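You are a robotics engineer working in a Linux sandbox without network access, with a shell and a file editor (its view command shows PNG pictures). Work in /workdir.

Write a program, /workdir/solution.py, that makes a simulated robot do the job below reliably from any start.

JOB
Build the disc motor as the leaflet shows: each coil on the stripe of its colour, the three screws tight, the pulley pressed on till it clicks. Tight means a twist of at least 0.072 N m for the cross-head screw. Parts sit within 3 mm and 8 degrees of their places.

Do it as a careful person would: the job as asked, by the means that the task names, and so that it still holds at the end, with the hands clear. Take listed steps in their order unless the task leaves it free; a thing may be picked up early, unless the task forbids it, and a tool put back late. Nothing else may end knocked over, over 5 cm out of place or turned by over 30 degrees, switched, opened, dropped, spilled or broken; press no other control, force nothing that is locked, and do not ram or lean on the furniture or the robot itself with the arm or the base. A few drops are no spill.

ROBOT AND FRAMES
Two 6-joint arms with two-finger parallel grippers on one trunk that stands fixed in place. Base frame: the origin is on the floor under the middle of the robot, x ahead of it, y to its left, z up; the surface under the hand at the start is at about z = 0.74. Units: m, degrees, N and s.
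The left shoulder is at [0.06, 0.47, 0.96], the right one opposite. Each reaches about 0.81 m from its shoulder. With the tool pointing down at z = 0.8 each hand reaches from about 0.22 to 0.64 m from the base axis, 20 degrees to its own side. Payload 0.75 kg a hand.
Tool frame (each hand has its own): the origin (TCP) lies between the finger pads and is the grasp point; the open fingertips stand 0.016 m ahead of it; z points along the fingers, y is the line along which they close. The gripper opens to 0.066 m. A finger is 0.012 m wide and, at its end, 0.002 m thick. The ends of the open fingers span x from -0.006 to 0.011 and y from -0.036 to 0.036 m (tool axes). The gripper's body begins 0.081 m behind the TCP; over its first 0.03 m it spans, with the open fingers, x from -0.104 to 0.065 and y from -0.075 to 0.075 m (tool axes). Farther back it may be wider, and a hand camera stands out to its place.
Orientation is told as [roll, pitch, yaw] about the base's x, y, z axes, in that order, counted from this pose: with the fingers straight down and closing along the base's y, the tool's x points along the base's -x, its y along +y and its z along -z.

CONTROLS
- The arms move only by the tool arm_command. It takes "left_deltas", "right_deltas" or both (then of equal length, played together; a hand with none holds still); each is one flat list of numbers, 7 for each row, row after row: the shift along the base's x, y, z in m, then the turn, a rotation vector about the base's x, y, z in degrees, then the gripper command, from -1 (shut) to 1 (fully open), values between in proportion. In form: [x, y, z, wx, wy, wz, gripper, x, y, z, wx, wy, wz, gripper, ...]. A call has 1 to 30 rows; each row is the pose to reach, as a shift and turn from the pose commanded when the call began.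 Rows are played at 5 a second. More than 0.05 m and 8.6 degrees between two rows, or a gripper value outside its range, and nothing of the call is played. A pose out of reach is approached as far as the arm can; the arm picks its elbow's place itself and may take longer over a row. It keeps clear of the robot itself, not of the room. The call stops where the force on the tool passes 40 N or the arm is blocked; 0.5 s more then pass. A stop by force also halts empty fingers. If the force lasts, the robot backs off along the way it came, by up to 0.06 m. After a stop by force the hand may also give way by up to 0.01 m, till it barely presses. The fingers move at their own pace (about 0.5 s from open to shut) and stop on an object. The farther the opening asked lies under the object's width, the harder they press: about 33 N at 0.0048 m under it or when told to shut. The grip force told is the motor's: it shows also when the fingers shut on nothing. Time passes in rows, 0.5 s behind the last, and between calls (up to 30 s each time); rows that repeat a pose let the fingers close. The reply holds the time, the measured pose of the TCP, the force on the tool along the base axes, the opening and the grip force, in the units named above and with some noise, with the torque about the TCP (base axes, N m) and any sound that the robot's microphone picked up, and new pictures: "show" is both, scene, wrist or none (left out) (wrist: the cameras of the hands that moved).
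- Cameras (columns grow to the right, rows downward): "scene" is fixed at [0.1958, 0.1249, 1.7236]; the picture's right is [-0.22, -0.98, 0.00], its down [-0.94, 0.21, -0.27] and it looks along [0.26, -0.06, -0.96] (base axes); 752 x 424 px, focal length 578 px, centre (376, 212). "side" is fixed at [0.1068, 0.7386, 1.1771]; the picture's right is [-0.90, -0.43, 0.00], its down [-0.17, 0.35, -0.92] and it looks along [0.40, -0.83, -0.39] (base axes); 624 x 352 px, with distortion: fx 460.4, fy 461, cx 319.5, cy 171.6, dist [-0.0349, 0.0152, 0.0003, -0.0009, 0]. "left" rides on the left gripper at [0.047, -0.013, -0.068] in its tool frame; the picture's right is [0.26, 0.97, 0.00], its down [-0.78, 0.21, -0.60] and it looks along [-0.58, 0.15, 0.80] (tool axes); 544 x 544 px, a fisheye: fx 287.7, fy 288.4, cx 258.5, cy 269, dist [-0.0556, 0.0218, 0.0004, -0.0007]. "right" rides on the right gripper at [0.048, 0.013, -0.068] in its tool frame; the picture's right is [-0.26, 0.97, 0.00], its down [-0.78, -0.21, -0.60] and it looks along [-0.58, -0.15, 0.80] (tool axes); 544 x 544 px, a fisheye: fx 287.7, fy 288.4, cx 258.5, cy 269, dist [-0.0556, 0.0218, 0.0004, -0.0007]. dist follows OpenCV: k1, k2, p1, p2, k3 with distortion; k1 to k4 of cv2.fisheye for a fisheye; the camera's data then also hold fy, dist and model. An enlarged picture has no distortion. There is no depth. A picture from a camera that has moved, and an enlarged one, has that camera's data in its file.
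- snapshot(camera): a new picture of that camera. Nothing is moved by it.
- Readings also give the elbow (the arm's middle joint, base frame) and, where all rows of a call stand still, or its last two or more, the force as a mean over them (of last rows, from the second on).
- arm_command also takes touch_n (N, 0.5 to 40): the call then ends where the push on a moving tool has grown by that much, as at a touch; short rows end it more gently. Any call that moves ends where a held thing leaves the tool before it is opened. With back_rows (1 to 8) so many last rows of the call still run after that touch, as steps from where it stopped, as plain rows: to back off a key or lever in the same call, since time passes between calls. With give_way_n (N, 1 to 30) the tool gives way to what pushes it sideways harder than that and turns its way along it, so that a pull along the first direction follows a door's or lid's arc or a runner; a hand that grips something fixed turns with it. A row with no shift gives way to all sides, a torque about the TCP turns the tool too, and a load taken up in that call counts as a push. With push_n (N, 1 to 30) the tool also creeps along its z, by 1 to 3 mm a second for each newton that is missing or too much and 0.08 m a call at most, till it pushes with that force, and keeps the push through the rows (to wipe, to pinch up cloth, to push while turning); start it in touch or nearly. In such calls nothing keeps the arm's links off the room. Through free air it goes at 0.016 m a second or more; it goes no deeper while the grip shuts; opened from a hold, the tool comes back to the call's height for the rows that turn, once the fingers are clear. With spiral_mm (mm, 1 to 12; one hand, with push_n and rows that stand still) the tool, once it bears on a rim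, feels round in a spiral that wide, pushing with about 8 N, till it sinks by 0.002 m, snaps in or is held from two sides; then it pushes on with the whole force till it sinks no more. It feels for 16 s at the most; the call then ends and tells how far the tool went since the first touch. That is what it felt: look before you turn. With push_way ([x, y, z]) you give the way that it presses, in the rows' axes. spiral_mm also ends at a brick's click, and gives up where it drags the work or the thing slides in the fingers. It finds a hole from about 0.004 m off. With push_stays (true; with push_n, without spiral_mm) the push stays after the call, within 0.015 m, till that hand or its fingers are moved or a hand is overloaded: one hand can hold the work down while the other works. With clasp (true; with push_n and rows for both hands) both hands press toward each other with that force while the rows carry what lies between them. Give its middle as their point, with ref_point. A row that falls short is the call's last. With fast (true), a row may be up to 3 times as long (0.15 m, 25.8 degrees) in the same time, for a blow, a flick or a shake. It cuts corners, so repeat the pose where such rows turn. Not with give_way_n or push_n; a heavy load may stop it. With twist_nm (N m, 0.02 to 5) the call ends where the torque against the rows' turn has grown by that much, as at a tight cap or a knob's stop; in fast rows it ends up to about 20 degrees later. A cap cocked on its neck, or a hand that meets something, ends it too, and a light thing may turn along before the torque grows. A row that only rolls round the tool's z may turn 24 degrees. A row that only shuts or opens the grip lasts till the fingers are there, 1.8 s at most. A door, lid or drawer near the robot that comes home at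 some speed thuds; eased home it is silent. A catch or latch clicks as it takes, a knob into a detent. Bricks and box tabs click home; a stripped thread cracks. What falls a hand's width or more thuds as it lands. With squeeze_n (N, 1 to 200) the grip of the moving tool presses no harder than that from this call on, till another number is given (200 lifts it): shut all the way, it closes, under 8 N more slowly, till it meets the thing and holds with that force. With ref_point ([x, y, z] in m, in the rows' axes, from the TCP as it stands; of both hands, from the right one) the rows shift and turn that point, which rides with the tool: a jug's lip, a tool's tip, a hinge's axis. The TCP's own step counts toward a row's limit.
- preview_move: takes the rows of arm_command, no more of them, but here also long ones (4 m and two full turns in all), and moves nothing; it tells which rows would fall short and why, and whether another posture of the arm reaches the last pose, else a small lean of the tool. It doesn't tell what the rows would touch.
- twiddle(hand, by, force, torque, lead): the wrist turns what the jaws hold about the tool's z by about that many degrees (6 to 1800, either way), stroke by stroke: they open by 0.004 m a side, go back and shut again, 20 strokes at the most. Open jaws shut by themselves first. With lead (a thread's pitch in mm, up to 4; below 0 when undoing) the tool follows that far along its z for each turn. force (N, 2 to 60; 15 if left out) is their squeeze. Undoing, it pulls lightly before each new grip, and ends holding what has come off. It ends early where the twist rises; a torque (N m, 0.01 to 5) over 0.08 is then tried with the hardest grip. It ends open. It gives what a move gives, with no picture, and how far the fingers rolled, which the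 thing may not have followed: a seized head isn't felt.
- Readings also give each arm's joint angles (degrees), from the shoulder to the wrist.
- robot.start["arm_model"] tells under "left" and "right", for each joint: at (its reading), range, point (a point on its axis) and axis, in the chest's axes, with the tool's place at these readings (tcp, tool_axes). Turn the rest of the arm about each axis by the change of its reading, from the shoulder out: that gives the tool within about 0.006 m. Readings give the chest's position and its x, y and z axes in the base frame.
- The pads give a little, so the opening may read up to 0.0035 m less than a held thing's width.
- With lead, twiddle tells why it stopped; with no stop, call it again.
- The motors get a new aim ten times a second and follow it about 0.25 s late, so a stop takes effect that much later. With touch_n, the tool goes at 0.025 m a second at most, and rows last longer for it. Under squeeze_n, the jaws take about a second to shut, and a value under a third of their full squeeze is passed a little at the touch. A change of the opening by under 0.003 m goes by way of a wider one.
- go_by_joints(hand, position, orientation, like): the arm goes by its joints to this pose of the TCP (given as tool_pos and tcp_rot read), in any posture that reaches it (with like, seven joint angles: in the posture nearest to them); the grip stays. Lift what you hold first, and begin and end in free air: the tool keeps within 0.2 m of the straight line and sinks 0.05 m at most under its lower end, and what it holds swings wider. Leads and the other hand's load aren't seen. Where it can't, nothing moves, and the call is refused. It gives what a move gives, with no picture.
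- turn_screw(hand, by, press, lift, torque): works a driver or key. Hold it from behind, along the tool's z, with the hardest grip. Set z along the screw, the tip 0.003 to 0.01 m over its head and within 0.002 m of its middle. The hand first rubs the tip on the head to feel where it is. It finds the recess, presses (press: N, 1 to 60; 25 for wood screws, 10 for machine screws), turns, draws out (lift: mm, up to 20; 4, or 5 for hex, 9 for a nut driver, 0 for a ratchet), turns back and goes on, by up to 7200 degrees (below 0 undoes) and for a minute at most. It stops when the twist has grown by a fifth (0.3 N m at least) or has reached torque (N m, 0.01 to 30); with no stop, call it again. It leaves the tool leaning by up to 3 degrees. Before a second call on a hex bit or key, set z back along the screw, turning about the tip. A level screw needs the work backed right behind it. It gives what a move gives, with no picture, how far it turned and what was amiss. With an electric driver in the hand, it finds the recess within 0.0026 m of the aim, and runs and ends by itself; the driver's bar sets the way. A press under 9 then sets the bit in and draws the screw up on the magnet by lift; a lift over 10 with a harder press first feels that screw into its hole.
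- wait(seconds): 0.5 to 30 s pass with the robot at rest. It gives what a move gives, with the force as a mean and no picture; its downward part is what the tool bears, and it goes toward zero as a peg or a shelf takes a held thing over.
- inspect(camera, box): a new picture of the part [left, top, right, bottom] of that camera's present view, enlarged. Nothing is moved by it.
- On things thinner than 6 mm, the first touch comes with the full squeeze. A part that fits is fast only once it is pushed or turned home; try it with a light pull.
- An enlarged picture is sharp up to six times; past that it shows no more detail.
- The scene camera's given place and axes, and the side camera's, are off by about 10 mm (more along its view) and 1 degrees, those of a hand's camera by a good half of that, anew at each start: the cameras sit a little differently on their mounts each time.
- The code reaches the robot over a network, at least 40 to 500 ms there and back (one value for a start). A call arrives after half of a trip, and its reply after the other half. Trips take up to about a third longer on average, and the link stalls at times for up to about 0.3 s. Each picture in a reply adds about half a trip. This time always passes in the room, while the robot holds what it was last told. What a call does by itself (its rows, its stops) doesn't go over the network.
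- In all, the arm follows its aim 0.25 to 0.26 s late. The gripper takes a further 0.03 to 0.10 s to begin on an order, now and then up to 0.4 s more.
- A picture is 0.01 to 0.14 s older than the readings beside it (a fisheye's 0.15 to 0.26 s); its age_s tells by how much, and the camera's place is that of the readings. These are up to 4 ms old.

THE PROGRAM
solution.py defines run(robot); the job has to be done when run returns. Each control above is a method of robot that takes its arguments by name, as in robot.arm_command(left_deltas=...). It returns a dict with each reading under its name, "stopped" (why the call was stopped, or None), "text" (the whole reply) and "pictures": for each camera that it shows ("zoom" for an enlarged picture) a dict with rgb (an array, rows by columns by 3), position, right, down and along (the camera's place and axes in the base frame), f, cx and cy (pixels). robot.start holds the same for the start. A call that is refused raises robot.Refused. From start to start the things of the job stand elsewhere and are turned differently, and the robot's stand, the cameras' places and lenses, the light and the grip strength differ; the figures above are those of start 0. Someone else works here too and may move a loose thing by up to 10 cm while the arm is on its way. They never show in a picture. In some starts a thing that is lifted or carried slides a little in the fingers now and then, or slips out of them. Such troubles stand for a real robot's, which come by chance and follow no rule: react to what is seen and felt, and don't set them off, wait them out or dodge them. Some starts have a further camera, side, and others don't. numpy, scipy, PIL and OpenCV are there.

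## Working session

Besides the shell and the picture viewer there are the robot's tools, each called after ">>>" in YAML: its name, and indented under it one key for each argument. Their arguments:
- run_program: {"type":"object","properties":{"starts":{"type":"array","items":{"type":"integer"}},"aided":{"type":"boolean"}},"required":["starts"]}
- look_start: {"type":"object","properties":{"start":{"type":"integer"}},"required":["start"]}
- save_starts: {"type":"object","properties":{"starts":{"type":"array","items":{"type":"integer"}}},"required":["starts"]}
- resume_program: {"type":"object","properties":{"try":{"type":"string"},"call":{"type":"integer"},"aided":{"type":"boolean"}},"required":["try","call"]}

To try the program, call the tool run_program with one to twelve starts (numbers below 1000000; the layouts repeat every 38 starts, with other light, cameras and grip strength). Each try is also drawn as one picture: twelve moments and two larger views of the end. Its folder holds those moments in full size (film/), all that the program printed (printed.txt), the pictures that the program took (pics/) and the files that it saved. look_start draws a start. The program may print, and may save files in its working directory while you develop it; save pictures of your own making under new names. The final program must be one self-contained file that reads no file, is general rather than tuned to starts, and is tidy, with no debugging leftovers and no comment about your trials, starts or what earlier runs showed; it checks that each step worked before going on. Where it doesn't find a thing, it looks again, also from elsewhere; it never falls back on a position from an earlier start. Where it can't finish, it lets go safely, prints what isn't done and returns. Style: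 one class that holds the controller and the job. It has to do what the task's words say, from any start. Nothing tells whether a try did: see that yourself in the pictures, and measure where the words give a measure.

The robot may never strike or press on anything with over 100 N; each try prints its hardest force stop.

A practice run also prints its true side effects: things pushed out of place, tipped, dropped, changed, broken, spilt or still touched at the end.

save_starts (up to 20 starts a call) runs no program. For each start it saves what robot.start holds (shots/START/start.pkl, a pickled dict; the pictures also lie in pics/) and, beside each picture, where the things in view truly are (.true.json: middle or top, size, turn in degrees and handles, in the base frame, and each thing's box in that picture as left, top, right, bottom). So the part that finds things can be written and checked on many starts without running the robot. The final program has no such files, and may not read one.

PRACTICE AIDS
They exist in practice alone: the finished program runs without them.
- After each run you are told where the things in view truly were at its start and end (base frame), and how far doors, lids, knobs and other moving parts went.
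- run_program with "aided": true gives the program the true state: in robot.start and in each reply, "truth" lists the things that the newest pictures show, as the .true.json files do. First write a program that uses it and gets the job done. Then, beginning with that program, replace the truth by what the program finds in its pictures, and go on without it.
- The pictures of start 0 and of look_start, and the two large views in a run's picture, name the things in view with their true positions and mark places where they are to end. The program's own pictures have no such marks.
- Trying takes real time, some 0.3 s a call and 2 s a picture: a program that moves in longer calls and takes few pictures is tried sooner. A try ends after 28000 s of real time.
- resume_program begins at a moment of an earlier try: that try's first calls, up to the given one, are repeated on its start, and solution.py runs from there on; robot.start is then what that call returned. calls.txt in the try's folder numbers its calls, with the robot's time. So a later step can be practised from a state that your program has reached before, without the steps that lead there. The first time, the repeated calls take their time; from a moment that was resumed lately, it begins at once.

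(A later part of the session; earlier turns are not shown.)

```bash
cd /workdir && ls && ls runs && for s in 0 5 22; do echo "== $s"; cat runs/010_start$s/notes.txt; done
```

```text
bp.pkl
bp2.pkl
cal006.pkl
dev.py
fz.pkl
lay.py
lib.py
mk.sh
mont.py
old
pics
runs
shots
solution.py
src
start0
v
x1.py
002_start0
004_start0
005_start0
006_start3
006_start4
006_start5
006_start9
007_start3
007_start9
008_start3
008_start9
009_start3
010_start0
010_start22
010_start5
== 0
3 t3 sight_fingers right 0.79 480 [-5.91 -0.67  9.7  -0.58  0.17 -0.06]
4 t3 sight_fingers left 0.77 480 [ 4.23 -7.7   1.13 -0.55 -0.08  0.21]
4 t3 sight_base right 0.77 926 [ 0.25  0.09  4.13  2.01 -0.36  0.02]
4 t3 sight_base left 0.74 993 [ 3.48  0.1  -8.74  0.19  1.32  3.63]
7 t10 sight_fingers left 0.81 449 [-0.03  0.06  0.38 -0.04 -0.06  0.23]
7 t10 sight_base left 0.78 1112 [ 0.62 -1.87  3.07  0.64  0.29  0.23]
9 t15 sight_fingers left 0.84 418 [ 0.27 -0.97 -0.82 -0.28  0.3   0.21]
9 t15 sight_base left 0.78 1050 [-1.43  0.86 -0.47 -0.27  0.55 -0.22]
11 t20 sight_fingers left 0.85 480 [-0.09 -0.08  0.22 -0.05  0.08 -0.14]
11 t20 sight_base left 0.8 1212 [ 0.07 -0.06  0.06 -0.02  0.45 -0.06]
13 t26 sight_base left 0.81 1356 [ 0.17 -0.08 -0.13  0.   -0.15  0.14]
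15 t29 sight_base left 0.73 875 [-0.22 -0.52  0.18  0.07 -0.37 -0.09]
17 t32 sight_base left 0.76 512 [ 0.09 -0.12  0.03 -0.28 -0.5   0.  ]
19 t34 sight_base left 0.84 605 [-0.05 -0.57  3.82 -2.96  1.57 -0.9 ]
22 t43 sight_fingers right 0.88 453 [-0.19  0.29  0.02  0.58 -0.33 -0.46]
22 t43 sight_base right 0.81 1167 [ 0.34 -0.81 -1.7   1.51 -0.53  0.08]
24 t48 sight_fingers right 0.83 395 [-1.63 -0.57  2.95 -0.2   0.29 -0.32]
24 t48 sight_base right 0.81 1030 [ 0.09  0.59  0.3  -0.02  0.01 -0.34]
26 t52 sight_fingers right 0.84 480 [-0.18  0.13  0.31  0.16  0.3   0.28]
26 t52 sight_base right 0.84 1266 [ 0.37  0.43 -0.23 -0.14  0.11  0.05]
28 t56 sight_base right 0.83 1358 [0.72 0.83 0.78 0.04 0.16 0.09]
30 t59 sight_base right 0.78 687 [-0.78  0.18  0.57 -0.02 -0.05  0.01]
32 t62 sight_base right 0.81 571 [-0.27  0.15  0.66  0.23 -0.21  0.01]
34 t64 sight_base right 0.9 1050 [-0.3   0.13  1.2   0.34  1.16  0.11]
34 t64 CHECKPOINT survey
34 t64 right [-0.   -0.29  0.21 -1.41  1.73 -0.5 ] [-1.87 20.72  0.75  0.04  0.22 -0.67] [-4.9  -0.13 10.23 -0.46  0.04 -0.13] [101.99 109.76 111.12] [ 0.3  -0.01 -0.53 -0.56  0.05  0.35]
34 t64 left [-0.01 -0.12 -0.23  1.17 -1.32  1.69] [ 5.61 19.67  0.28 -0.06  0.19 -1.61] [ 4.15  7.69  0.41 -0.51  0.19  0.36] [108.75 119.61 121.24] [-0.15  0.16 -0.13  0.57  0.02 -0.31]
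41 t73 pos [ 41. -29.  37.   1.  78.  -2.] [ 1.6 -1.8  3.2] [ 1.7 -1.   0.6] [-0.9  0.7  1. ] [-0.5  0.4  0.9] [-0.2 -0.7  1. ] [-0.2 -0.7  0.8] [ 1.3 -0.1  0.6]
44 t76    down [-0.7  0.4 -2.6] [-1.8  0.2 -2.5] [1.8 0.  2. ]
50 t84 pos [ 44. -40.  57.   0.  70.  89.] [-0.2  2.2 -0.7] [-0.4  1.9 -2.6] [ 0.8  0.9 -0. ] [-0.3 -1.4  0.8] [ 0.7 -0.9  0.1] [-0.2  0.2 -0.4] [-0.2  0.2 -0.4]
53 t86    down [-0.7  0.8 -0.1] [0.8 0.4 2.2] [-1.2  0.2 -0.2]
61 t99 pos [ 44. -18.  18.   2.  81. -91.] [ 0.3 -0.5  1.4] [ 1.1 -0.4 -0.6] [-3.   0.6 -8.3] [-0.3  0.5 -8.9] [ -2.6   0.4 -10.6] [-2.3 -0.  -6.8] [-0.3 -0.5  0.8]
64 t102    down [-1.5 -0.4 -0.4] [-1.5 -0.4 -2.4] [ 0.1 -0.5  4.7]
72 t116 pos [ 45. -27.  35.  -0.  73. 159.] [ 0.6  1.5 -4.4] [ 3.6  2.  -2.6] [ 1.9  2.  -2. ] [1.8 0.5 2.7] [-2.1 -0.  -2.3] [ 2.2 -0.1  5.1] [-1.8 -0.2 -2.3]
75 t118    down [ 2.4 -0.1  1.7] [-0.3 -0.  -0.6] [-0.9  0.1 -1.2]
82 t130 pos [ 45. -26.  32.   4.  73.  -1.] [-0.4 -3.5  1.9] [ 2.6 -2.2  3.6] [ 0.8 -2.7  1.8] [-0.4 -0.7 -0.1] [ 0.4 -0.7 -0.2] [-1.1  1.7 -1. ] [-0.6  0.6 -1.8]
85 t132    down [2.8 0.5 3.8] [-0.9  0.5 -1.6] [ 1.9 -0.2  1.7]
92 t142 pos [ 39. -28.  36.   0.  80.  89.] [-0.9 -1.5 -0.3] [ 0.9  1.2 -1.5] [-0.7  0.  -0.6] [-0.6 -0.3 -0.1] [ 0.4 -0.2  0.6] [-1.2  0.2 -1. ] [1.3 0.5 1.9]
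95 t144    down [0.6 0.3 0.1] [-1.6  0.3 -2. ] [0.5 0.2 0.1]
103 t158 pos [ 39. -22.  24.   2.  88. -91.] [ -2.5   0.9 -14.3] [ 3.6 -0.9  5.5] [ -2.2  -0.2 -15.7] [-2.2  0.2 -1.6] [ -3.9   0.3 -14.8] [ 0.1  0.  -3.7] [-1.2  0.3  1.7]
106 t160    down [ 0.   0.3 -0.4] [-2.4 -0.4 -5.6] [ 2.1 -0.3  3.3]
114 t175 pos [ 41. -30.  39.  -0.  76. 159.] [ 0.  -1.  -1.2] [2.7 1.7 3.2] [0.3 1.5 3.7] [2.2 1.4 3. ] [-1.3 -0.9 -4. ] [ 1.2 -0.7  0.8] [-0.5 -0.   0.4]
117 t177    down [ 1.8 -0.2  3.7] [-1.8 -0.1 -2.9] [ 0.2 -0.  -1.5]
== 5
3 t3 sight_fingers right 0.78 464 [  7.21  -3.87 -14.65   0.32   0.43   0.26]
4 t3 sight_fingers left 0.81 480 [-11.12   4.19   9.94   0.09   0.53  -0.18]
4 t3 sight_base right 0.72 1009 [ 1.36  0.09  2.86  0.03 -2.06  0.07]
4 t3 sight_base left 0.66 24 [  6.6  -11.61  16.59  -2.96   1.58   4.15]
7 t11 sight_fingers left 0.82 448 [ 0.02 -0.04  0.08 -0.09  0.4  -0.17]
7 t11 sight_base left 0.76 1141 [ -3.86 -21.39   4.19  -4.24   2.06   1.47]
9 t16 sight_fingers left 0.9 314 [ 0.61 -0.99 -0.72  0.42  0.04  0.28]
9 t16 sight_base left 0.73 858 [ 1.15 -0.52  1.95 -2.99  1.57  1.9 ]
11 t21 sight_fingers left 0.81 480 [ 0.07 -0.08  0.38 -0.08 -0.54 -0.1 ]
11 t21 sight_base left 0.75 1232 [-0.63 -3.9   0.24 -2.5   0.26 -0.01]
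13 t27 sight_base left 0.75 1302 [ 1.66 -0.45  0.01 -0.04  0.    0.01]
15 t30 sight_base left 0.73 662 [ 0.9   2.07  0.75  0.17 -0.17 -0.02]
17 t33 sight_base left 0.67 31 [ 2.91 -2.71 -2.94 -0.81 -1.08  1.54]
19 t36 sight_base left 0.69 1376 [-0.54 -3.06 -0.87 -2.37  0.04 -0.78]
22 t44 sight_fingers right 0.87 418 [-0.14  0.41 -0.48 -0.01 -0.14 -0.24]
22 t44 sight_base right 0.83 1137 [  1.23 -12.07  -4.51  -0.05  -1.39  -0.33]
24 t50 sight_fingers right 0.89 296 [-0.66 -0.26  1.28 -0.16  0.24 -0.35]
24 t50 sight_base right 0.82 961 [-1.09 -0.67  0.34  0.19 -0.02 -0.09]
26 t54 sight_fingers right 0.85 463 [ 0.   -0.06 -0.44  0.06  0.01  0.19]
26 t54 sight_base right 0.85 1199 [-0.42 -0.2  -0.14 -0.18 -0.13 -0.02]
28 t58 sight_base right 0.86 1357 [-0.1   0.42  0.6   0.18  0.16  0.01]
30 t61 sight_base right 0.79 565 [-0.16  0.06  0.77  0.11 -0.11  0.05]
32 t64 sight_base right 0.68 23 [-0.74 -1.41  3.9   3.28  0.44 -1.31]
34 t67 sight_base right 0.58 97 [  3.84 -10.48  -3.44   2.59  -8.04   3.05]
34 t67 CHECKPOINT survey
34 t67 right [ 0.01 -0.33 -0.43  0.79  1.85  2.72] [27.57 -9.74  0.14  0.16  0.52  2.74] [  6.23   4.68 -15.24   0.25  -0.21  -0.  ] [160.45 164.63 159.1 ] [ 0.45 -0.14 -0.72 -0.94  0.22  0.73]
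34 t67 left [ 0.01 -0.19 -0.49  2.85  2.14  3.7 ] [-19.48 -10.35   2.47   0.11   0.65   2.15] [-9.72 -3.66 10.92  0.27 -0.27  0.02] [155.52 158.15 150.47] [-0.33 -0.01 -0.37  0.85 -0.14 -0.51]
41 t76 pos [ 35. -28.  37.  -1.  76.  -0.] [ 2.8 -0.7  7. ] [-0.6 -0.6 -2.4] [-0.4 -0.7 -0.1] [ 1.2 -0.8  2.3] [ 1.  -0.5  1.6] [-2.2 -0.6 -3. ] [-1.  1. -2.]
44 t79    down [1.5 0.8 1. ] [ 0.6 -0.   0.5] [ 0.1 -0.2 -0.2]
47 t86 pos [ 37. -38.  54.  -2.  72.  90.] [-2.4  1.1 -0.5] [ 0.8  2.  -0.8] [ 0.  -0.3  0.5] [ 0.  -0.3  0.5] [ 0.  -0.3  0.5] [ 0.  -0.3  0.5] [ 0.  -0.3  0.5]
50 t88    down [-1.9 -0.6 -1.6] [0.7 0.7 0.6] [-0.3  0.7  0.3]
58 t102 pos [ 38. -20.  22.  -2.  76. -90.] [ 2.  -0.1  4.6] [ 1.6 -0.2  0.1] [-1.1  0.3 -6.5] [-1.6 -0.3 -5.5] [0.9 0.1 0.4] [-0.5  0.2 -1. ] [-0.5  0.3 -0.5]
61 t104    down [ 0.5 -0.   1.2] [-2.7 -0.2 -4.4] [-2.8 -0.7 -4.3]
69 t120 pos [ 39. -26.  33.  -3.  73. 161.] [ 1.4  0.5 -1.5] [2.8 2.5 2.5] [2.9 0.9 4.1] [ 0.7 -0.3  1.3] [-0.2 -0.   0.7] [-0.7  0.7  0.2] [ 0.2 -0.1  1. ]
72 t122    down [-0.3 -0.5 -1.9] [-2.3 -0.5 -3.8] [1.2 1.  1.4]
79 t135 pos [ 39. -26.  34.   1.  70.  -0.] [-1.3 -0.1 -3.9] [ 2.  -2.4  4.6] [ 0.5 -1.2  3.3] [ 1.7 -1.3  3.3] [ 0.2 -0.9  0.1] [-1.6  0.8 -1.5] [ 1.7 -0.1  3.1]
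82 t137    down [-0.1  0.1 -1.7] [-1.3 -0.8 -1.4] [ 1.9 -0.8  3.4]
89 t148 pos [ 33. -29.  37.  -2.  76.  90.] [-1.7  0.9 -4. ] [ 0.2  2.2 -0.3] [ 0.1  1.2 -0. ] [-0.3  0.8 -0. ] [ 1.  -0.5  1.1] [-1.7 -0.9 -2.3] [ 0.1 -0.3 -0.3]
92 t151    down [-0.2 -0.4  0.4] [-0.3 -0.3 -0.1] [-0.6 -0.3 -2. ]
100 t164 pos [ 33. -23.  27.  -1.  84. -90.] [ -0.7   0.3 -14.9] [2.7 0.6 2.9] [ 0.4  0.2 -1.5] [-0.7 -0.1 -3.2] [-1.  -0.  -3.2] [ 0.4 -0.2  0.5] [-0.3 -0.2 -0.4]
103 t167    down [-1.   0.2 -2.3] [2.4 0.5 3.3] [-1.   0.1  0.5]
110 t182 pos [ 35. -28.  37.  -3.  76. 160.] [2.6 0.2 2.4] [2.6 2.5 0.5] [-0.4  0.6  1. ] [1.3 0.5 2.3] [0.5 0.1 0.6] [0.2 0.  0.2] [0.2 0.  0.2]
113 t184    down [-0.4 -0.  -2.4] [-1.2  0.1 -1.2] [ 1.5 -0.1  2.7]
== 22
3 t5 sight_fingers right 0.81 480 [-1.33 -2.18 -1.72  0.36  0.17  0.09]
4 t5 sight_fingers left 0.77 480 [ 5.28 -2.   -1.46 -0.01 -0.14 -0.73]
4 t5 sight_base right 0.81 1229 [ 0.78 -0.05 -3.09  2.18  0.31  0.15]
4 t5 sight_base left 0.73 1071 [ -7.81 -22.59   8.8   -2.74   0.48   1.61]
7 t15 sight_fingers left 0.82 444 [-0.76  0.11  1.    0.05  0.1   0.06]
7 t15 sight_base left 0.81 1052 [14.27 14.33 -1.56 -0.3  -0.47  3.06]
9 t21 sight_fingers left 0.89 387 [-0.53  0.89  0.58 -0.06 -0.09  0.3 ]
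9 t21 sight_base left 0.74 928 [ 1.73 -0.85  1.48 -0.14 -1.15  1.19]
11 t26 sight_fingers left 0.82 480 [ 0.02 -0.57 -1.06  0.07 -0.2  -0.11]
11 t26 sight_base left 0.78 1191 [ 0.15 -0.21  0.51  0.14  0.01  0.18]
14 t36 sight_base left 0.81 1264 [ 0.09  0.56 -0.6  -0.11 -0.14  0.16]
16 t40 sight_base left 0.74 989 [-0.51  0.72  0.55  0.04 -0.17  0.22]
18 t43 sight_base left 0.83 715 [-0.07  0.27 -0.11 -0.33 -0.31 -0.13]
20 t47 sight_base left 0.81 1299 [-1.75 -0.78  0.78 -0.56  0.11 -0.19]
23 t58 sight_fingers right 0.89 430 [-0.14  0.13 -0.46  0.02 -0.13 -0.25]
23 t58 sight_base right 0.8 1115 [ 1.5   5.51  0.81 -0.26  0.31 -0.02]
25 t64 sight_fingers right 0.9 301 [ 0.55 -0.02 -1.37  0.14  0.1  -0.23]
25 t64 sight_base right 0.83 996 [ 0.64  1.28  0.07 -0.14 -0.28  0.01]
27 t69 sight_fingers right 0.83 480 [-0.1  -0.05  0.14  0.02  0.15  0.08]
27 t69 sight_base right 0.82 1230 [ 0.61 -0.18  0.05 -0.25  0.03 -0.04]
29 t74 sight_base right 0.86 1365 [ 1.32  0.58 -1.44 -0.37 -0.14 -0.03]
31 t78 sight_base right 0.78 643 [ 0.09 -0.34  0.97  0.05 -0.21  0.06]
33 t82 sight_base right 0.87 534 [ 0.63 -0.96  0.42  0.25 -0.76  0.01]
35 t86 sight_base right 0.79 81 [ 1.85 -9.03 -1.67  1.51 -1.61  5.15]
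35 t86 CHECKPOINT survey
35 t86 right [-0.02  0.23  0.23 -1.06  0.73 -2.58] [-16.12  29.24   1.07  -0.    -0.31  -2.87] [-1.4   2.63 -1.67  0.52 -0.01 -0.14] [153.84 165.05 155.72] [ 0.17 -0.19 -0.83 -0.38  0.53  0.08]
35 t86 left [-0.02 -0.3   0.33  2.16  0.81 -1.89] [37.02 24.85  3.84  0.21  0.33 -3.79] [ 4.58  1.3  -1.87  0.1   0.2  -0.53] [146.53 157.48 147.89] [-0.49  0.55  0.53  0.9  -0.9  -0.68]
40 t96 pos [ 28. -46.  69.   1.  66.  -2.] [0.5 0.1 1.7] [ 0.6 -1.8 -0.3] [0.3 1.4 2.1] [ 0.   1.3 -0.9] [-0.3 -0.1 -0.2] [-0.3 -0.1 -0.2] [-0.3 -0.1 -0.2]
43 t99    down [-0.6 -0.1  0. ] [ 0.1 -0.2  0.6] [0.5 0.1 0.2]
50 t112 pos [ 28. -55.  85.   1.  59.  88.] [-1.3 -0.9 -2.5] [ 0.5 -0.2  0. ] [0.7 0.3 0.6] [-0.1 -0.2 -1.8] [ 0.1 -0.2  0.6] [-0.7  0.  -0.1] [-0.7  0.1 -1.7]
53 t115    down [0.1 0.  1.5] [-0.1  0.2  0.1] [0.4 0.  0.6]
61 t131 pos [ 32. -39.  56.   2.  72. -91.] [0.4 1.1 3.2] [ 1.4 -2.5 -1. ] [0.6 1.  0.8] [-0.6  0.2 -0.5] [ 0.3 -0.6  1.4] [ 0.3 -0.3  1. ] [-0.1  0.3 -0.3]
64 t135    down [-1.7  0.6 -3.5] [ 0.4 -0.1  1. ] [ 1.5 -0.5  1.6]
70 t150 pos [ 32. -44.  65.   1.  68. 159.] [-0.2  1.1 -1.3] [ 0.3 -0.3 -1.6] [ 0.9 -0.7  1.3] [-0.9  0.3 -0.5] [-0.1 -0.2  0.1] [-0.1 -0.2  0.1] [-0.1 -0.2  0.1]
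73 t154    down [ 0.7 -0.2  0.3] [0.4 0.5 0.7] [-0.3  0.5  0. ]
80 t169 pos [ 34. -43.  64.   1.  67.  -2.] [-1.  -0.8 -1.9] [-0.5  0.6  0.7] [-0.1  0.4  1.2] [-0.1  0.3  0.9] [0.3 0.2 0.6] [-0.5 -0.5 -1.2] [ 0.8 -0.5  0.9]
83 t172    down [-0.9 -0.1 -0.1] [ 0.7  0.4 -0.1] [-0.9  0.4 -0.4]
90 t185 pos [ 25. -45.  68.   1.  67.  89.] [ 0.6 -0.7 -0.3] [-0.4  0.4 -1.2] [ 0.4 -0.6  1.1] [-0.5  0.1 -1. ] [ 0.5 -0.   0.1] [0.2 1.4 1. ] [-0.2 -1.7  0.9]
93 t188    down [ 0.  -0.5 -1. ] [-0.5  0.1 -0. ] [-1.2  0.3 -1.6]
101 t205 pos [ 25. -45.  66.   2.  67. -92.] [1.  0.5 0.3] [ 0.2 -1.5 -0.5] [0.2 0.4 1.1] [ 0.3  0.2 -0.2] [ 0.1 -0.6 -0. ] [ 0.1  0.6 -0.2] [-0.2 -1.3 -0. ]
104 t208    down [0.  0.6 0.3] [-0.2  0.6 -1. ] [-0.1 -0.3  0.5]
109 t223 pos [ 27. -46.  68.   0.  67. 159.] [-0.1  0.  -0.8] [1.2 0.5 0.4] [-0.3  0.2  1. ] [ 0.1 -0.2 -0.5] [ 0.1 -0.2 -0.5] [ 0.1 -0.2 -0.5] [ 0.1 -0.2 -0.5]
112 t226    down [ 0.1 -0.8 -1.5] [0.4 0.1 0.5] [0.6 0.  0.1]
```

```bash
cd /workdir && wc -l src/*.py dev.py lib.py x1.py && cat src/a_geom.py src/b_view.py
```

```text
   99 src/a_geom.py
  274 src/b_view.py
  120 src/c_arm.py
   89 src/d_kit.py
   53 src/e_room.py
   61 src/f_find.py
  145 src/m_motion.py
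  100 src/n_look.py
   52 dev.py
   72 lib.py
   21 x1.py
 1086 total
"""Builds the disc motor of the leaflet with two soft-jointed arms and the cameras on their hands.

Lengths are in mm, angles in degrees (those of joints in radians); poses are 4 x 4 matrices.
"""
import math
from itertools import product
from types import SimpleNamespace as Record

import cv2
import numpy as np
from scipy.optimize import least_squares
from scipy.spatial import ConvexHull
from scipy.spatial.transform import Rotation

# ---------------------------------------------------------------------------------------------------- geometry

X, Y, UP = np.eye(3)


def unit(v):
    v = np.asarray(v, float)
    return v / np.maximum(np.linalg.norm(v, axis=-1, keepdims=True), 1e-12)


def span(a, b):
    """The level distance between two points."""
    return math.hypot(a[0] - b[0], a[1] - b[1])


def turn(axis, degrees):
    return cv2.Rodrigues(unit(axis) * math.radians(degrees))[0]


def pose(rot=None, at=(0, 0, 0)):
    out = np.eye(4)
    if rot is not None:
        out[:3, :3] = rot
    out[:3, 3] = at
    return out


def spun(degrees, at=(0, 0, 0)):
    return pose(turn(UP, degrees), at)


def inv(t):
    return pose(t[:3, :3].T, -t[:3, :3].T @ t[:3, 3])


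def apply(t, points):
    return np.asarray(points, float) @ t[:3, :3].T + t[:3, 3]


def shifted(t, by):
    return pose(t[:3, :3], t[:3, 3] + by)


def nudge(t, d):
    """The pose shifted by d[:3] and turned about its own origin by the rotation vector d[3:] (radians)."""
    return pose(cv2.Rodrigues(np.array(d[3:], float))[0] @ t[:3, :3], t[:3, 3] + d[:3])


def offset(a, b):
    """The six numbers d for which nudge(b, d) is a."""
    return np.r_[a[:3, 3] - b[:3, 3], Rotation.from_matrix(a[:3, :3] @ b[:3, :3].T).as_rotvec()]


def angle(a, b):
    return math.degrees(math.acos(np.clip(unit(a) @ unit(b), -1, 1)))


def swing(a, b):
    """The least rotation that takes direction a to direction b."""
    axis = np.cross(unit(a), unit(b))
    return turn(axis if np.linalg.norm(axis) > 1e-9 else np.cross(a, (0.3, 0.8, 0.5)), angle(a, b))


def heading(v):
    return math.degrees(math.atan2(v[1], v[0]))


def polar(radius, degrees, z=0.0):
    return np.array([radius * math.cos(math.radians(degrees)), radius * math.sin(math.radians(degrees)), z])


def wrap(degrees, period=360.0):
    return (degrees + period / 2) % period - period / 2


def ramp(x, lo, hi):
    return np.clip((x - lo) / (hi - lo), 0, 1)


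def firmness(shift, degrees, axes=np.eye(3)):
    """Information matrix of a pose that is known to these spreads (one number, or one for each of the axes)."""
    both = np.kron(np.eye(2), axes)
    return both @ np.diag(np.r_[np.ones(3) / np.square(shift), np.ones(3) / np.square(np.radians(degrees))]) @ both.T


# ---------------------------------------------------------------------------------------------------- pictures

ANY, RED, YELLOW, BLUE, ORANGE, BRASS, DARK, WIRE, PLAIN, GREEN = range(10)


def make_view(picture, white):
    """A picture with its lens, the told place of its camera and the believed one. White is the board's colour."""
    u, _, vt = np.linalg.svd(np.c_[picture["right"], picture["down"], picture["along"]])
    told = pose(u @ vt, np.array(picture["position"]) * 1000)
    rgb = np.array(picture["rgb"], np.float32)
    return Record(rgb=cv2.GaussianBlur(rgb, (0, 0), 0.8), told=told, at=told, white=white, screens=np.zeros((0, 3, 3)),
                  focal=np.array([picture["f"], picture.get("fy", picture["f"])], float),
                  centre=np.array([picture["cx"], picture["cy"]], float) - 0.5, size=np.array(rgb.shape[1::-1]),
                  fisheye=picture.get("model") == "fisheye", dist=np.r_[picture.get("dist", []), np.zeros(4)][:4])


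def view_with(view, **changes):
    return Record(**{**vars(view), **changes})


def bend(view, r):
    k, square = view.dist, r * r
    return r * (1 + square * (k[0] + square * (k[1] + square * (k[2] + square * k[3])))) if view.fisheye else r


def project(view, points):
    c = (np.asarray(points, float) - view.at[:3, 3]) @ view.at[:3, :3]
    side = np.maximum(np.hypot(c[..., 0], c[..., 1]), 1e-9)
    r = np.arctan2(side, c[..., 2]) if view.fisheye else side / np.maximum(c[..., 2], 1e-3)
    return c[..., :2] * (bend(view, np.minimum(r, 1.8)) / side)[..., None] * view.focal + view.centre


def rays(view, pixels):
    q = (np.asarray(pixels, float) - view.centre) / view.focal
    r = seen = np.maximum(np.linalg.norm(q, axis=-1), 1e-9)
    for _ in range(5):
        r = r * seen / bend(view, r)
    theta = r if view.fisheye else np.arctan(r)
    return np.concatenate([q * (np.sin(theta) / seen)[..., None], np.cos(theta)[..., None]], -1) @ view.at[:3, :3].T


def on_level(view, pixels, z):
    d = rays(view, pixels)
    return view.at[:3, 3] + d * ((z - view.at[2, 3]) / np.minimum(d[..., 2], -1e-3))[..., None]


def in_frame(view, pixels, margin=4):
    inside = np.all((pixels >= margin) & (pixels <= view.size - 1 - margin), axis=-1)
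    if view.fisheye:
        inside &= np.linalg.norm(pixels - view.centre, axis=-1) < view.focal[0] - margin
    return inside


def sample(image, pixels):
    """The image's values at a two-dimensional array of pixels."""
    return cv2.remap(image, np.asarray(pixels, np.float32), None, cv2.INTER_LINEAR, borderMode=cv2.BORDER_REPLICATE)


def suits(rgb, paint):
    """How well colours (1 is the board's grey) suit a paint, from 0 to 1."""
    r, g, b = rgb[..., 0], rgb[..., 1], rgb[..., 2]
    top = np.maximum(np.maximum(r, g), b) + 0.05
    if paint == RED:
        return ramp((r - g) / top, 0.2, 0.42) * ramp((g - b) / top, 0.22, 0.1)
    if paint == YELLOW:
        return ramp((g - b) / top, 0.15, 0.4) * ramp(g / (r + 0.02), 0.62, 0.72) * ramp(r / (g + 0.02), 0.8, 0.95)
    if paint == BLUE:
        return ramp((b - g) / top, 0.12, 0.3) * ramp((b - r) / top, 0.2, 0.4)
    if paint == ORANGE:
        return ramp((r - g) / top, 0.22, 0.36) * ramp((g - b) / top, 0.12, 0.22)
    if paint == BRASS:
        return ramp((g - b) / top, 0.15, 0.35)
    if paint == DARK:
        return ramp(top, 0.95, 0.65) * ramp((g - r) / top, 0.45, 0.25)
    if paint == WIRE:
        return ramp((g - b) / top, 0.05, 0.2)
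    if paint == PLAIN:
        return ramp((top - np.minimum(np.minimum(r, g), b)) / top, 0.42, 0.25)
    if paint == GREEN:
        return ramp((g - r) / top, 0.3, 0.5) * ramp((b - r) / top, 0.2, 0.4) * ramp((b - g) / top, 0.25, 0.1)
    return np.ones_like(r)


# ---------------------------------------------------------------------------------------------------- shapes


def ring(radius, z, n=32, at=(0, 0), half=(99, 99)):
    """Points on a level circle, cut off by a rectangle of the given half sizes."""
    a = np.arange(n) * 2 * np.pi / n
    way = np.c_[np.cos(a), np.sin(a)]
    reach = np.minimum(radius, (np.array(half) / np.maximum(abs(way), 1e-9)).min(1))
    return np.c_[at[:2] + reach[:, None] * way, np.full(n, float(z))]


def oblong(x0, x1, y0, y1, z):
    return np.array([[x0, y0, z], [x1, y0, z], [x1, y1, z], [x0, y1, z]], float)


def surface(faces=(), paint=ANY):
    """A shape: painted triangles, and edges with the normals and paints of the faces on their two sides."""
    faces = np.reshape(faces, (-1, 3, 3))
    faces = faces[np.linalg.norm(np.cross(faces[:, 1] - faces[:, 0], faces[:, 2] - faces[:, 0]), axis=1) > 1e-6]
    return Record(faces=faces, paint=np.full(len(faces), paint), ends=np.zeros((0, 2, 3)), normals=np.zeros((0, 2, 3)),
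                  sides=np.zeros((0, 2), int), sharp=np.zeros(0, bool))


def edges(a, b, normals, sides, sharp):
    keep, out = np.linalg.norm(a - b, axis=1) > 1e-6, surface()
    out.ends, out.normals = np.stack([a, b], 1)[keep], np.stack(normals, 1)[keep]
    out.sides, out.sharp = np.tile(sides, (keep.sum(), 1)), np.broadcast_to(sharp, keep.shape)[keep]
    return out


def joined(*shapes):
    return Record(**{key: np.concatenate([getattr(s, key) for s in shapes]) for key in vars(shapes[0])})


def placed(shape, t):
    return Record(**{**vars(shape), "faces": apply(t, shape.faces), "ends": apply(t, shape.ends),
                     "normals": shape.normals @ t[:3, :3].T})


def loft(rings, paints, quiet=()):
    """Rings run anticlockwise, from the underside round the outside to the top; quiet ones show only in outline."""
    v = np.array(rings, float)
    w = np.roll(v, -1, axis=1)
    normal = unit(np.cross(w[1:] - v[:-1], v[1:] - w[:-1]))
    paints, pieces = np.broadcast_to(paints, len(v) - 1), []
    for k, paint in enumerate(paints):
        pieces.append(surface([np.stack([v[k], w[k], w[k + 1]], 1), np.stack([v[k], w[k + 1], v[k + 1]], 1)], paint))
        before = np.roll(normal[k], 1, axis=0)
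        crease = (before * normal[k]).sum(1)
        if crease.min() < 0.99999:
            pieces.append(edges(v[k], v[k + 1], (before, normal[k]), (paint, paint), crease < 0.5))
    for k in range(len(v)):
        lo, hi = max(k - 1, 0), min(k, len(v) - 2)
        pieces.append(edges(v[k], w[k], (normal[hi], normal[lo]), (paints[hi], paints[lo]), k not in quiet))
    return joined(*pieces)


def lathe(profile, paints, n=32, at=(0, 0), quiet=(0,)):
    return loft([ring(r, z, n, at) for r, z in profile], paints, quiet)


def block(x0, x1, y0, y1, z0, z1, paint=ANY):
    x, y = (x0 + x1) / 2, (y0 + y1) / 2
    return loft([oblong(x, x, y, y, z0), oblong(x0, x1, y0, y1, z0), oblong(x0, x1, y0, y1, z1), oblong(x, x, y, y, z1)],
                paint)


def mark(v, paint, around):
    """A flat four-cornered mark on a surface that faces up."""
    up = np.tile(UP, (4, 1))
    return joined(surface([v[[0, 1, 2]], v[[0, 2, 3]]], paint), edges(v, np.roll(v, -1, 0), (up, up), (paint, around), True))


def outline(shape, eye, step):
    """Points about a step apart on the edges that an eye may see, as edge numbers and shares of their length."""
    sight = unit(eye - shape.ends.mean(1))
    facing = np.einsum("ikj,ij->ik", shape.normals, sight)
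    used = np.flatnonzero((facing[:, 0] * facing[:, 1] < 0) | (shape.sharp & (facing.min(1) > 0.08)))
    length = np.linalg.norm(np.cross(shape.ends[used, 1] - shape.ends[used, 0], sight[used]), axis=1)
    run = np.r_[0, np.cumsum(length)]
    marks = np.arange(step / 2, run[-1], step)
    k = np.searchsorted(run, marks) - 1
    return used[k], (marks - run[k]) / length[k]


def cast(faces, eye, ways):
    """For each ray from the eye, the distance to the first face that it meets, and that face's number."""
    a, b, c = (faces[:, k] - eye for k in range(3))
    normal = np.cross(b - a, c - a)
    level = (a * normal).sum(1)
    front = np.flatnonzero(level < 0)
    a, b, c, normal, level = a[front], b[front], c[front], normal[front], level[front]
    inside = np.ones((len(ways), len(front)), bool)
    for p, q in ((a, b), (b, c), (c, a)):
        inside &= ways.astype(np.float32) @ unit(np.cross(p, q)).T.astype(np.float32) <= 1e-7
    i, j = np.nonzero(inside)
    reach = level[j] / np.minimum((ways[i] * normal[j]).sum(1), -1e-12)
    order = np.argsort(-reach)
    far, hit = np.full(len(ways), np.inf), np.zeros(len(ways), int)
    far[i[order]], hit[i[order]] = reach[order], front[j[order]]
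    return far, hit


def unhidden(faces, eye, points):
    far = np.linalg.norm(points - eye, axis=1)
    return cast(faces, eye, (points - eye) / far[:, None])[0] > far - 0.6


# ---------------------------------------------------------------------------------------------------- fitting


def trace(shape, at, view, search, count):
    """Points on the edges of a shape as a view should show them, each with the steps in colour found across it."""
    eye = apply(inv(at), view.at[:3, 3])
    edge, share = outline(shape, eye, 0.5)
    along = shape.ends[edge, 1] - shape.ends[edge, 0]
    local = shape.ends[edge, 0] + share[:, None] * along
    pixels = project(view, apply(at, local))
    keep = np.flatnonzero(in_frame(view, pixels))
    keep = keep[np.linspace(0, len(keep) - 1, min(len(keep), int(1.6 * count))).astype(int)]
    keep = keep[unhidden(np.r_[shape.faces, apply(inv(at), view.screens)], eye, local[keep])]
    if len(keep) < 8:
        return None
    edge, local, pixels = edge[keep], local[keep], pixels[keep]
    along = unit(project(view, apply(at, local + 0.05 * unit(along[keep]))) - pixels)
    across = np.c_[along[:, 1], -along[:, 0]]
    steps = np.arange(-search - 4, search + 5)
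    grid = pixels[:, None] + steps[None, :, None] * across[:, None]
    profile = sum(sample(view.rgb, grid + k * along[:, None]) for k in (-1.5, 0, 1.5)) / 3
    slope = (profile[:, 2:] - profile[:, :-2]) / np.sqrt((profile[:, 1:-1].mean(2, keepdims=True) + 25) / 125)
    grey = slope.mean(2)
    step = np.sqrt(grey ** 2 + 2 * ((slope - grey[..., None]) ** 2).mean(2))
    left, mid, right = step[:, 2:-4], step[:, 3:-3], step[:, 4:-2]
    peak = (mid >= left) & (mid > right)
    found = steps[4:-4] + np.where(peak, 0.5 * (left - right) / np.minimum(left - 2 * mid + right, -1e-6), 0)
    strength = np.where(peak, mid ** 2 / (mid ** 2 + 64), 0)
    sides = np.where(np.einsum("ikj,ij->ik", shape.normals[edge], eye - local) > 0, shape.sides[edge], ANY)
    odds = np.ones_like(strength)
    for k, part in enumerate((profile[:, 7:-1], profile[:, 1:-7])):
        for paint in set(sides[:, k]) - {ANY}:
            odds[sides[:, k] == paint] *= suits(part[sides[:, k] == paint] / view.white, paint)
    return Record(view=view, edge=edge, share=share[keep], local=local, pixels=pixels, across=across, found=found,
                  strength=strength * (0.15 + 0.85 * odds))


def pulls(traced, at, spread):
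    """How strongly each step in colour draws its point when the shape is at this pose, and how far off it is."""
    moved = ((project(traced.view, apply(at, traced.local)) - traced.pixels) * traced.across).sum(1)
    miss = traced.found - moved[:, None]
    return traced.strength * np.exp(-0.5 * (miss / spread) ** 2), miss


def slopes(traced, at):
    points = apply(at, traced.local)
    moved = project(traced.view, points + 0.01 * np.r_[np.zeros((1, 3)), np.eye(3)][:, None])
    d = ((moved[1:] - moved[0]) * traced.across).sum(2).T * 100
    return np.c_[d, np.cross(points - at[:3, 3], d)]


def fit(shape, guess, views, firm, searches=(10, 4), count=200, prior=None):
    """The pose at which a shape's edges lie on those in the views, searched from a guess and held by a prior."""
    at, prior = guess, guess if prior is None else prior
    for search in searches:
        traces = [t for t in (trace(shape, at, view, search, count) for view in views) if t]
        if not traces:
            return Record(at=guess, score=0.0, count=0, info=np.zeros((6, 6)))
        rates = [slopes(t, at) for t in traces]
        for spread in np.geomspace(search / 2, max(0.8, search / 8), 6):
            info, push = np.zeros((6, 6)), np.zeros(6)
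            for traced, rate in zip(traces, rates):
                pull, miss = pulls(traced, at, spread)
                total = pull.sum(1)
                weighted = rate.T / (total + 0.15) * min(1.0, 120 / len(total)) / spread ** 2
                info += weighted * total @ rate
                push += weighted @ (pull * miss).sum(1)
            at = nudge(at, np.linalg.solve(info + firm, push + firm @ offset(prior, at)))
    support = np.concatenate([pulls(t, at, max(1.0, search / 8))[0].max(1) for t in traces])
    return Record(at=at, score=support.mean(), count=len(support), info=info)


def best_fit(shape, guesses, views, firm, searches, count=200):
    """Fits many guesses roughly, and fewer and fewer of them more finely."""
    tries = [Record(prior=guess, at=guess) for guess in guesses]
    for search in searches:
        rough = count if search == searches[-1] else count // 2
        for one in tries:
            vars(one).update(vars(fit(shape, one.at, views, firm, (search,), rough, one.prior)))
        tries = sorted(tries, key=lambda one: -one.score)[:max(2, len(tries) // 2)]
    return tries[0]
```

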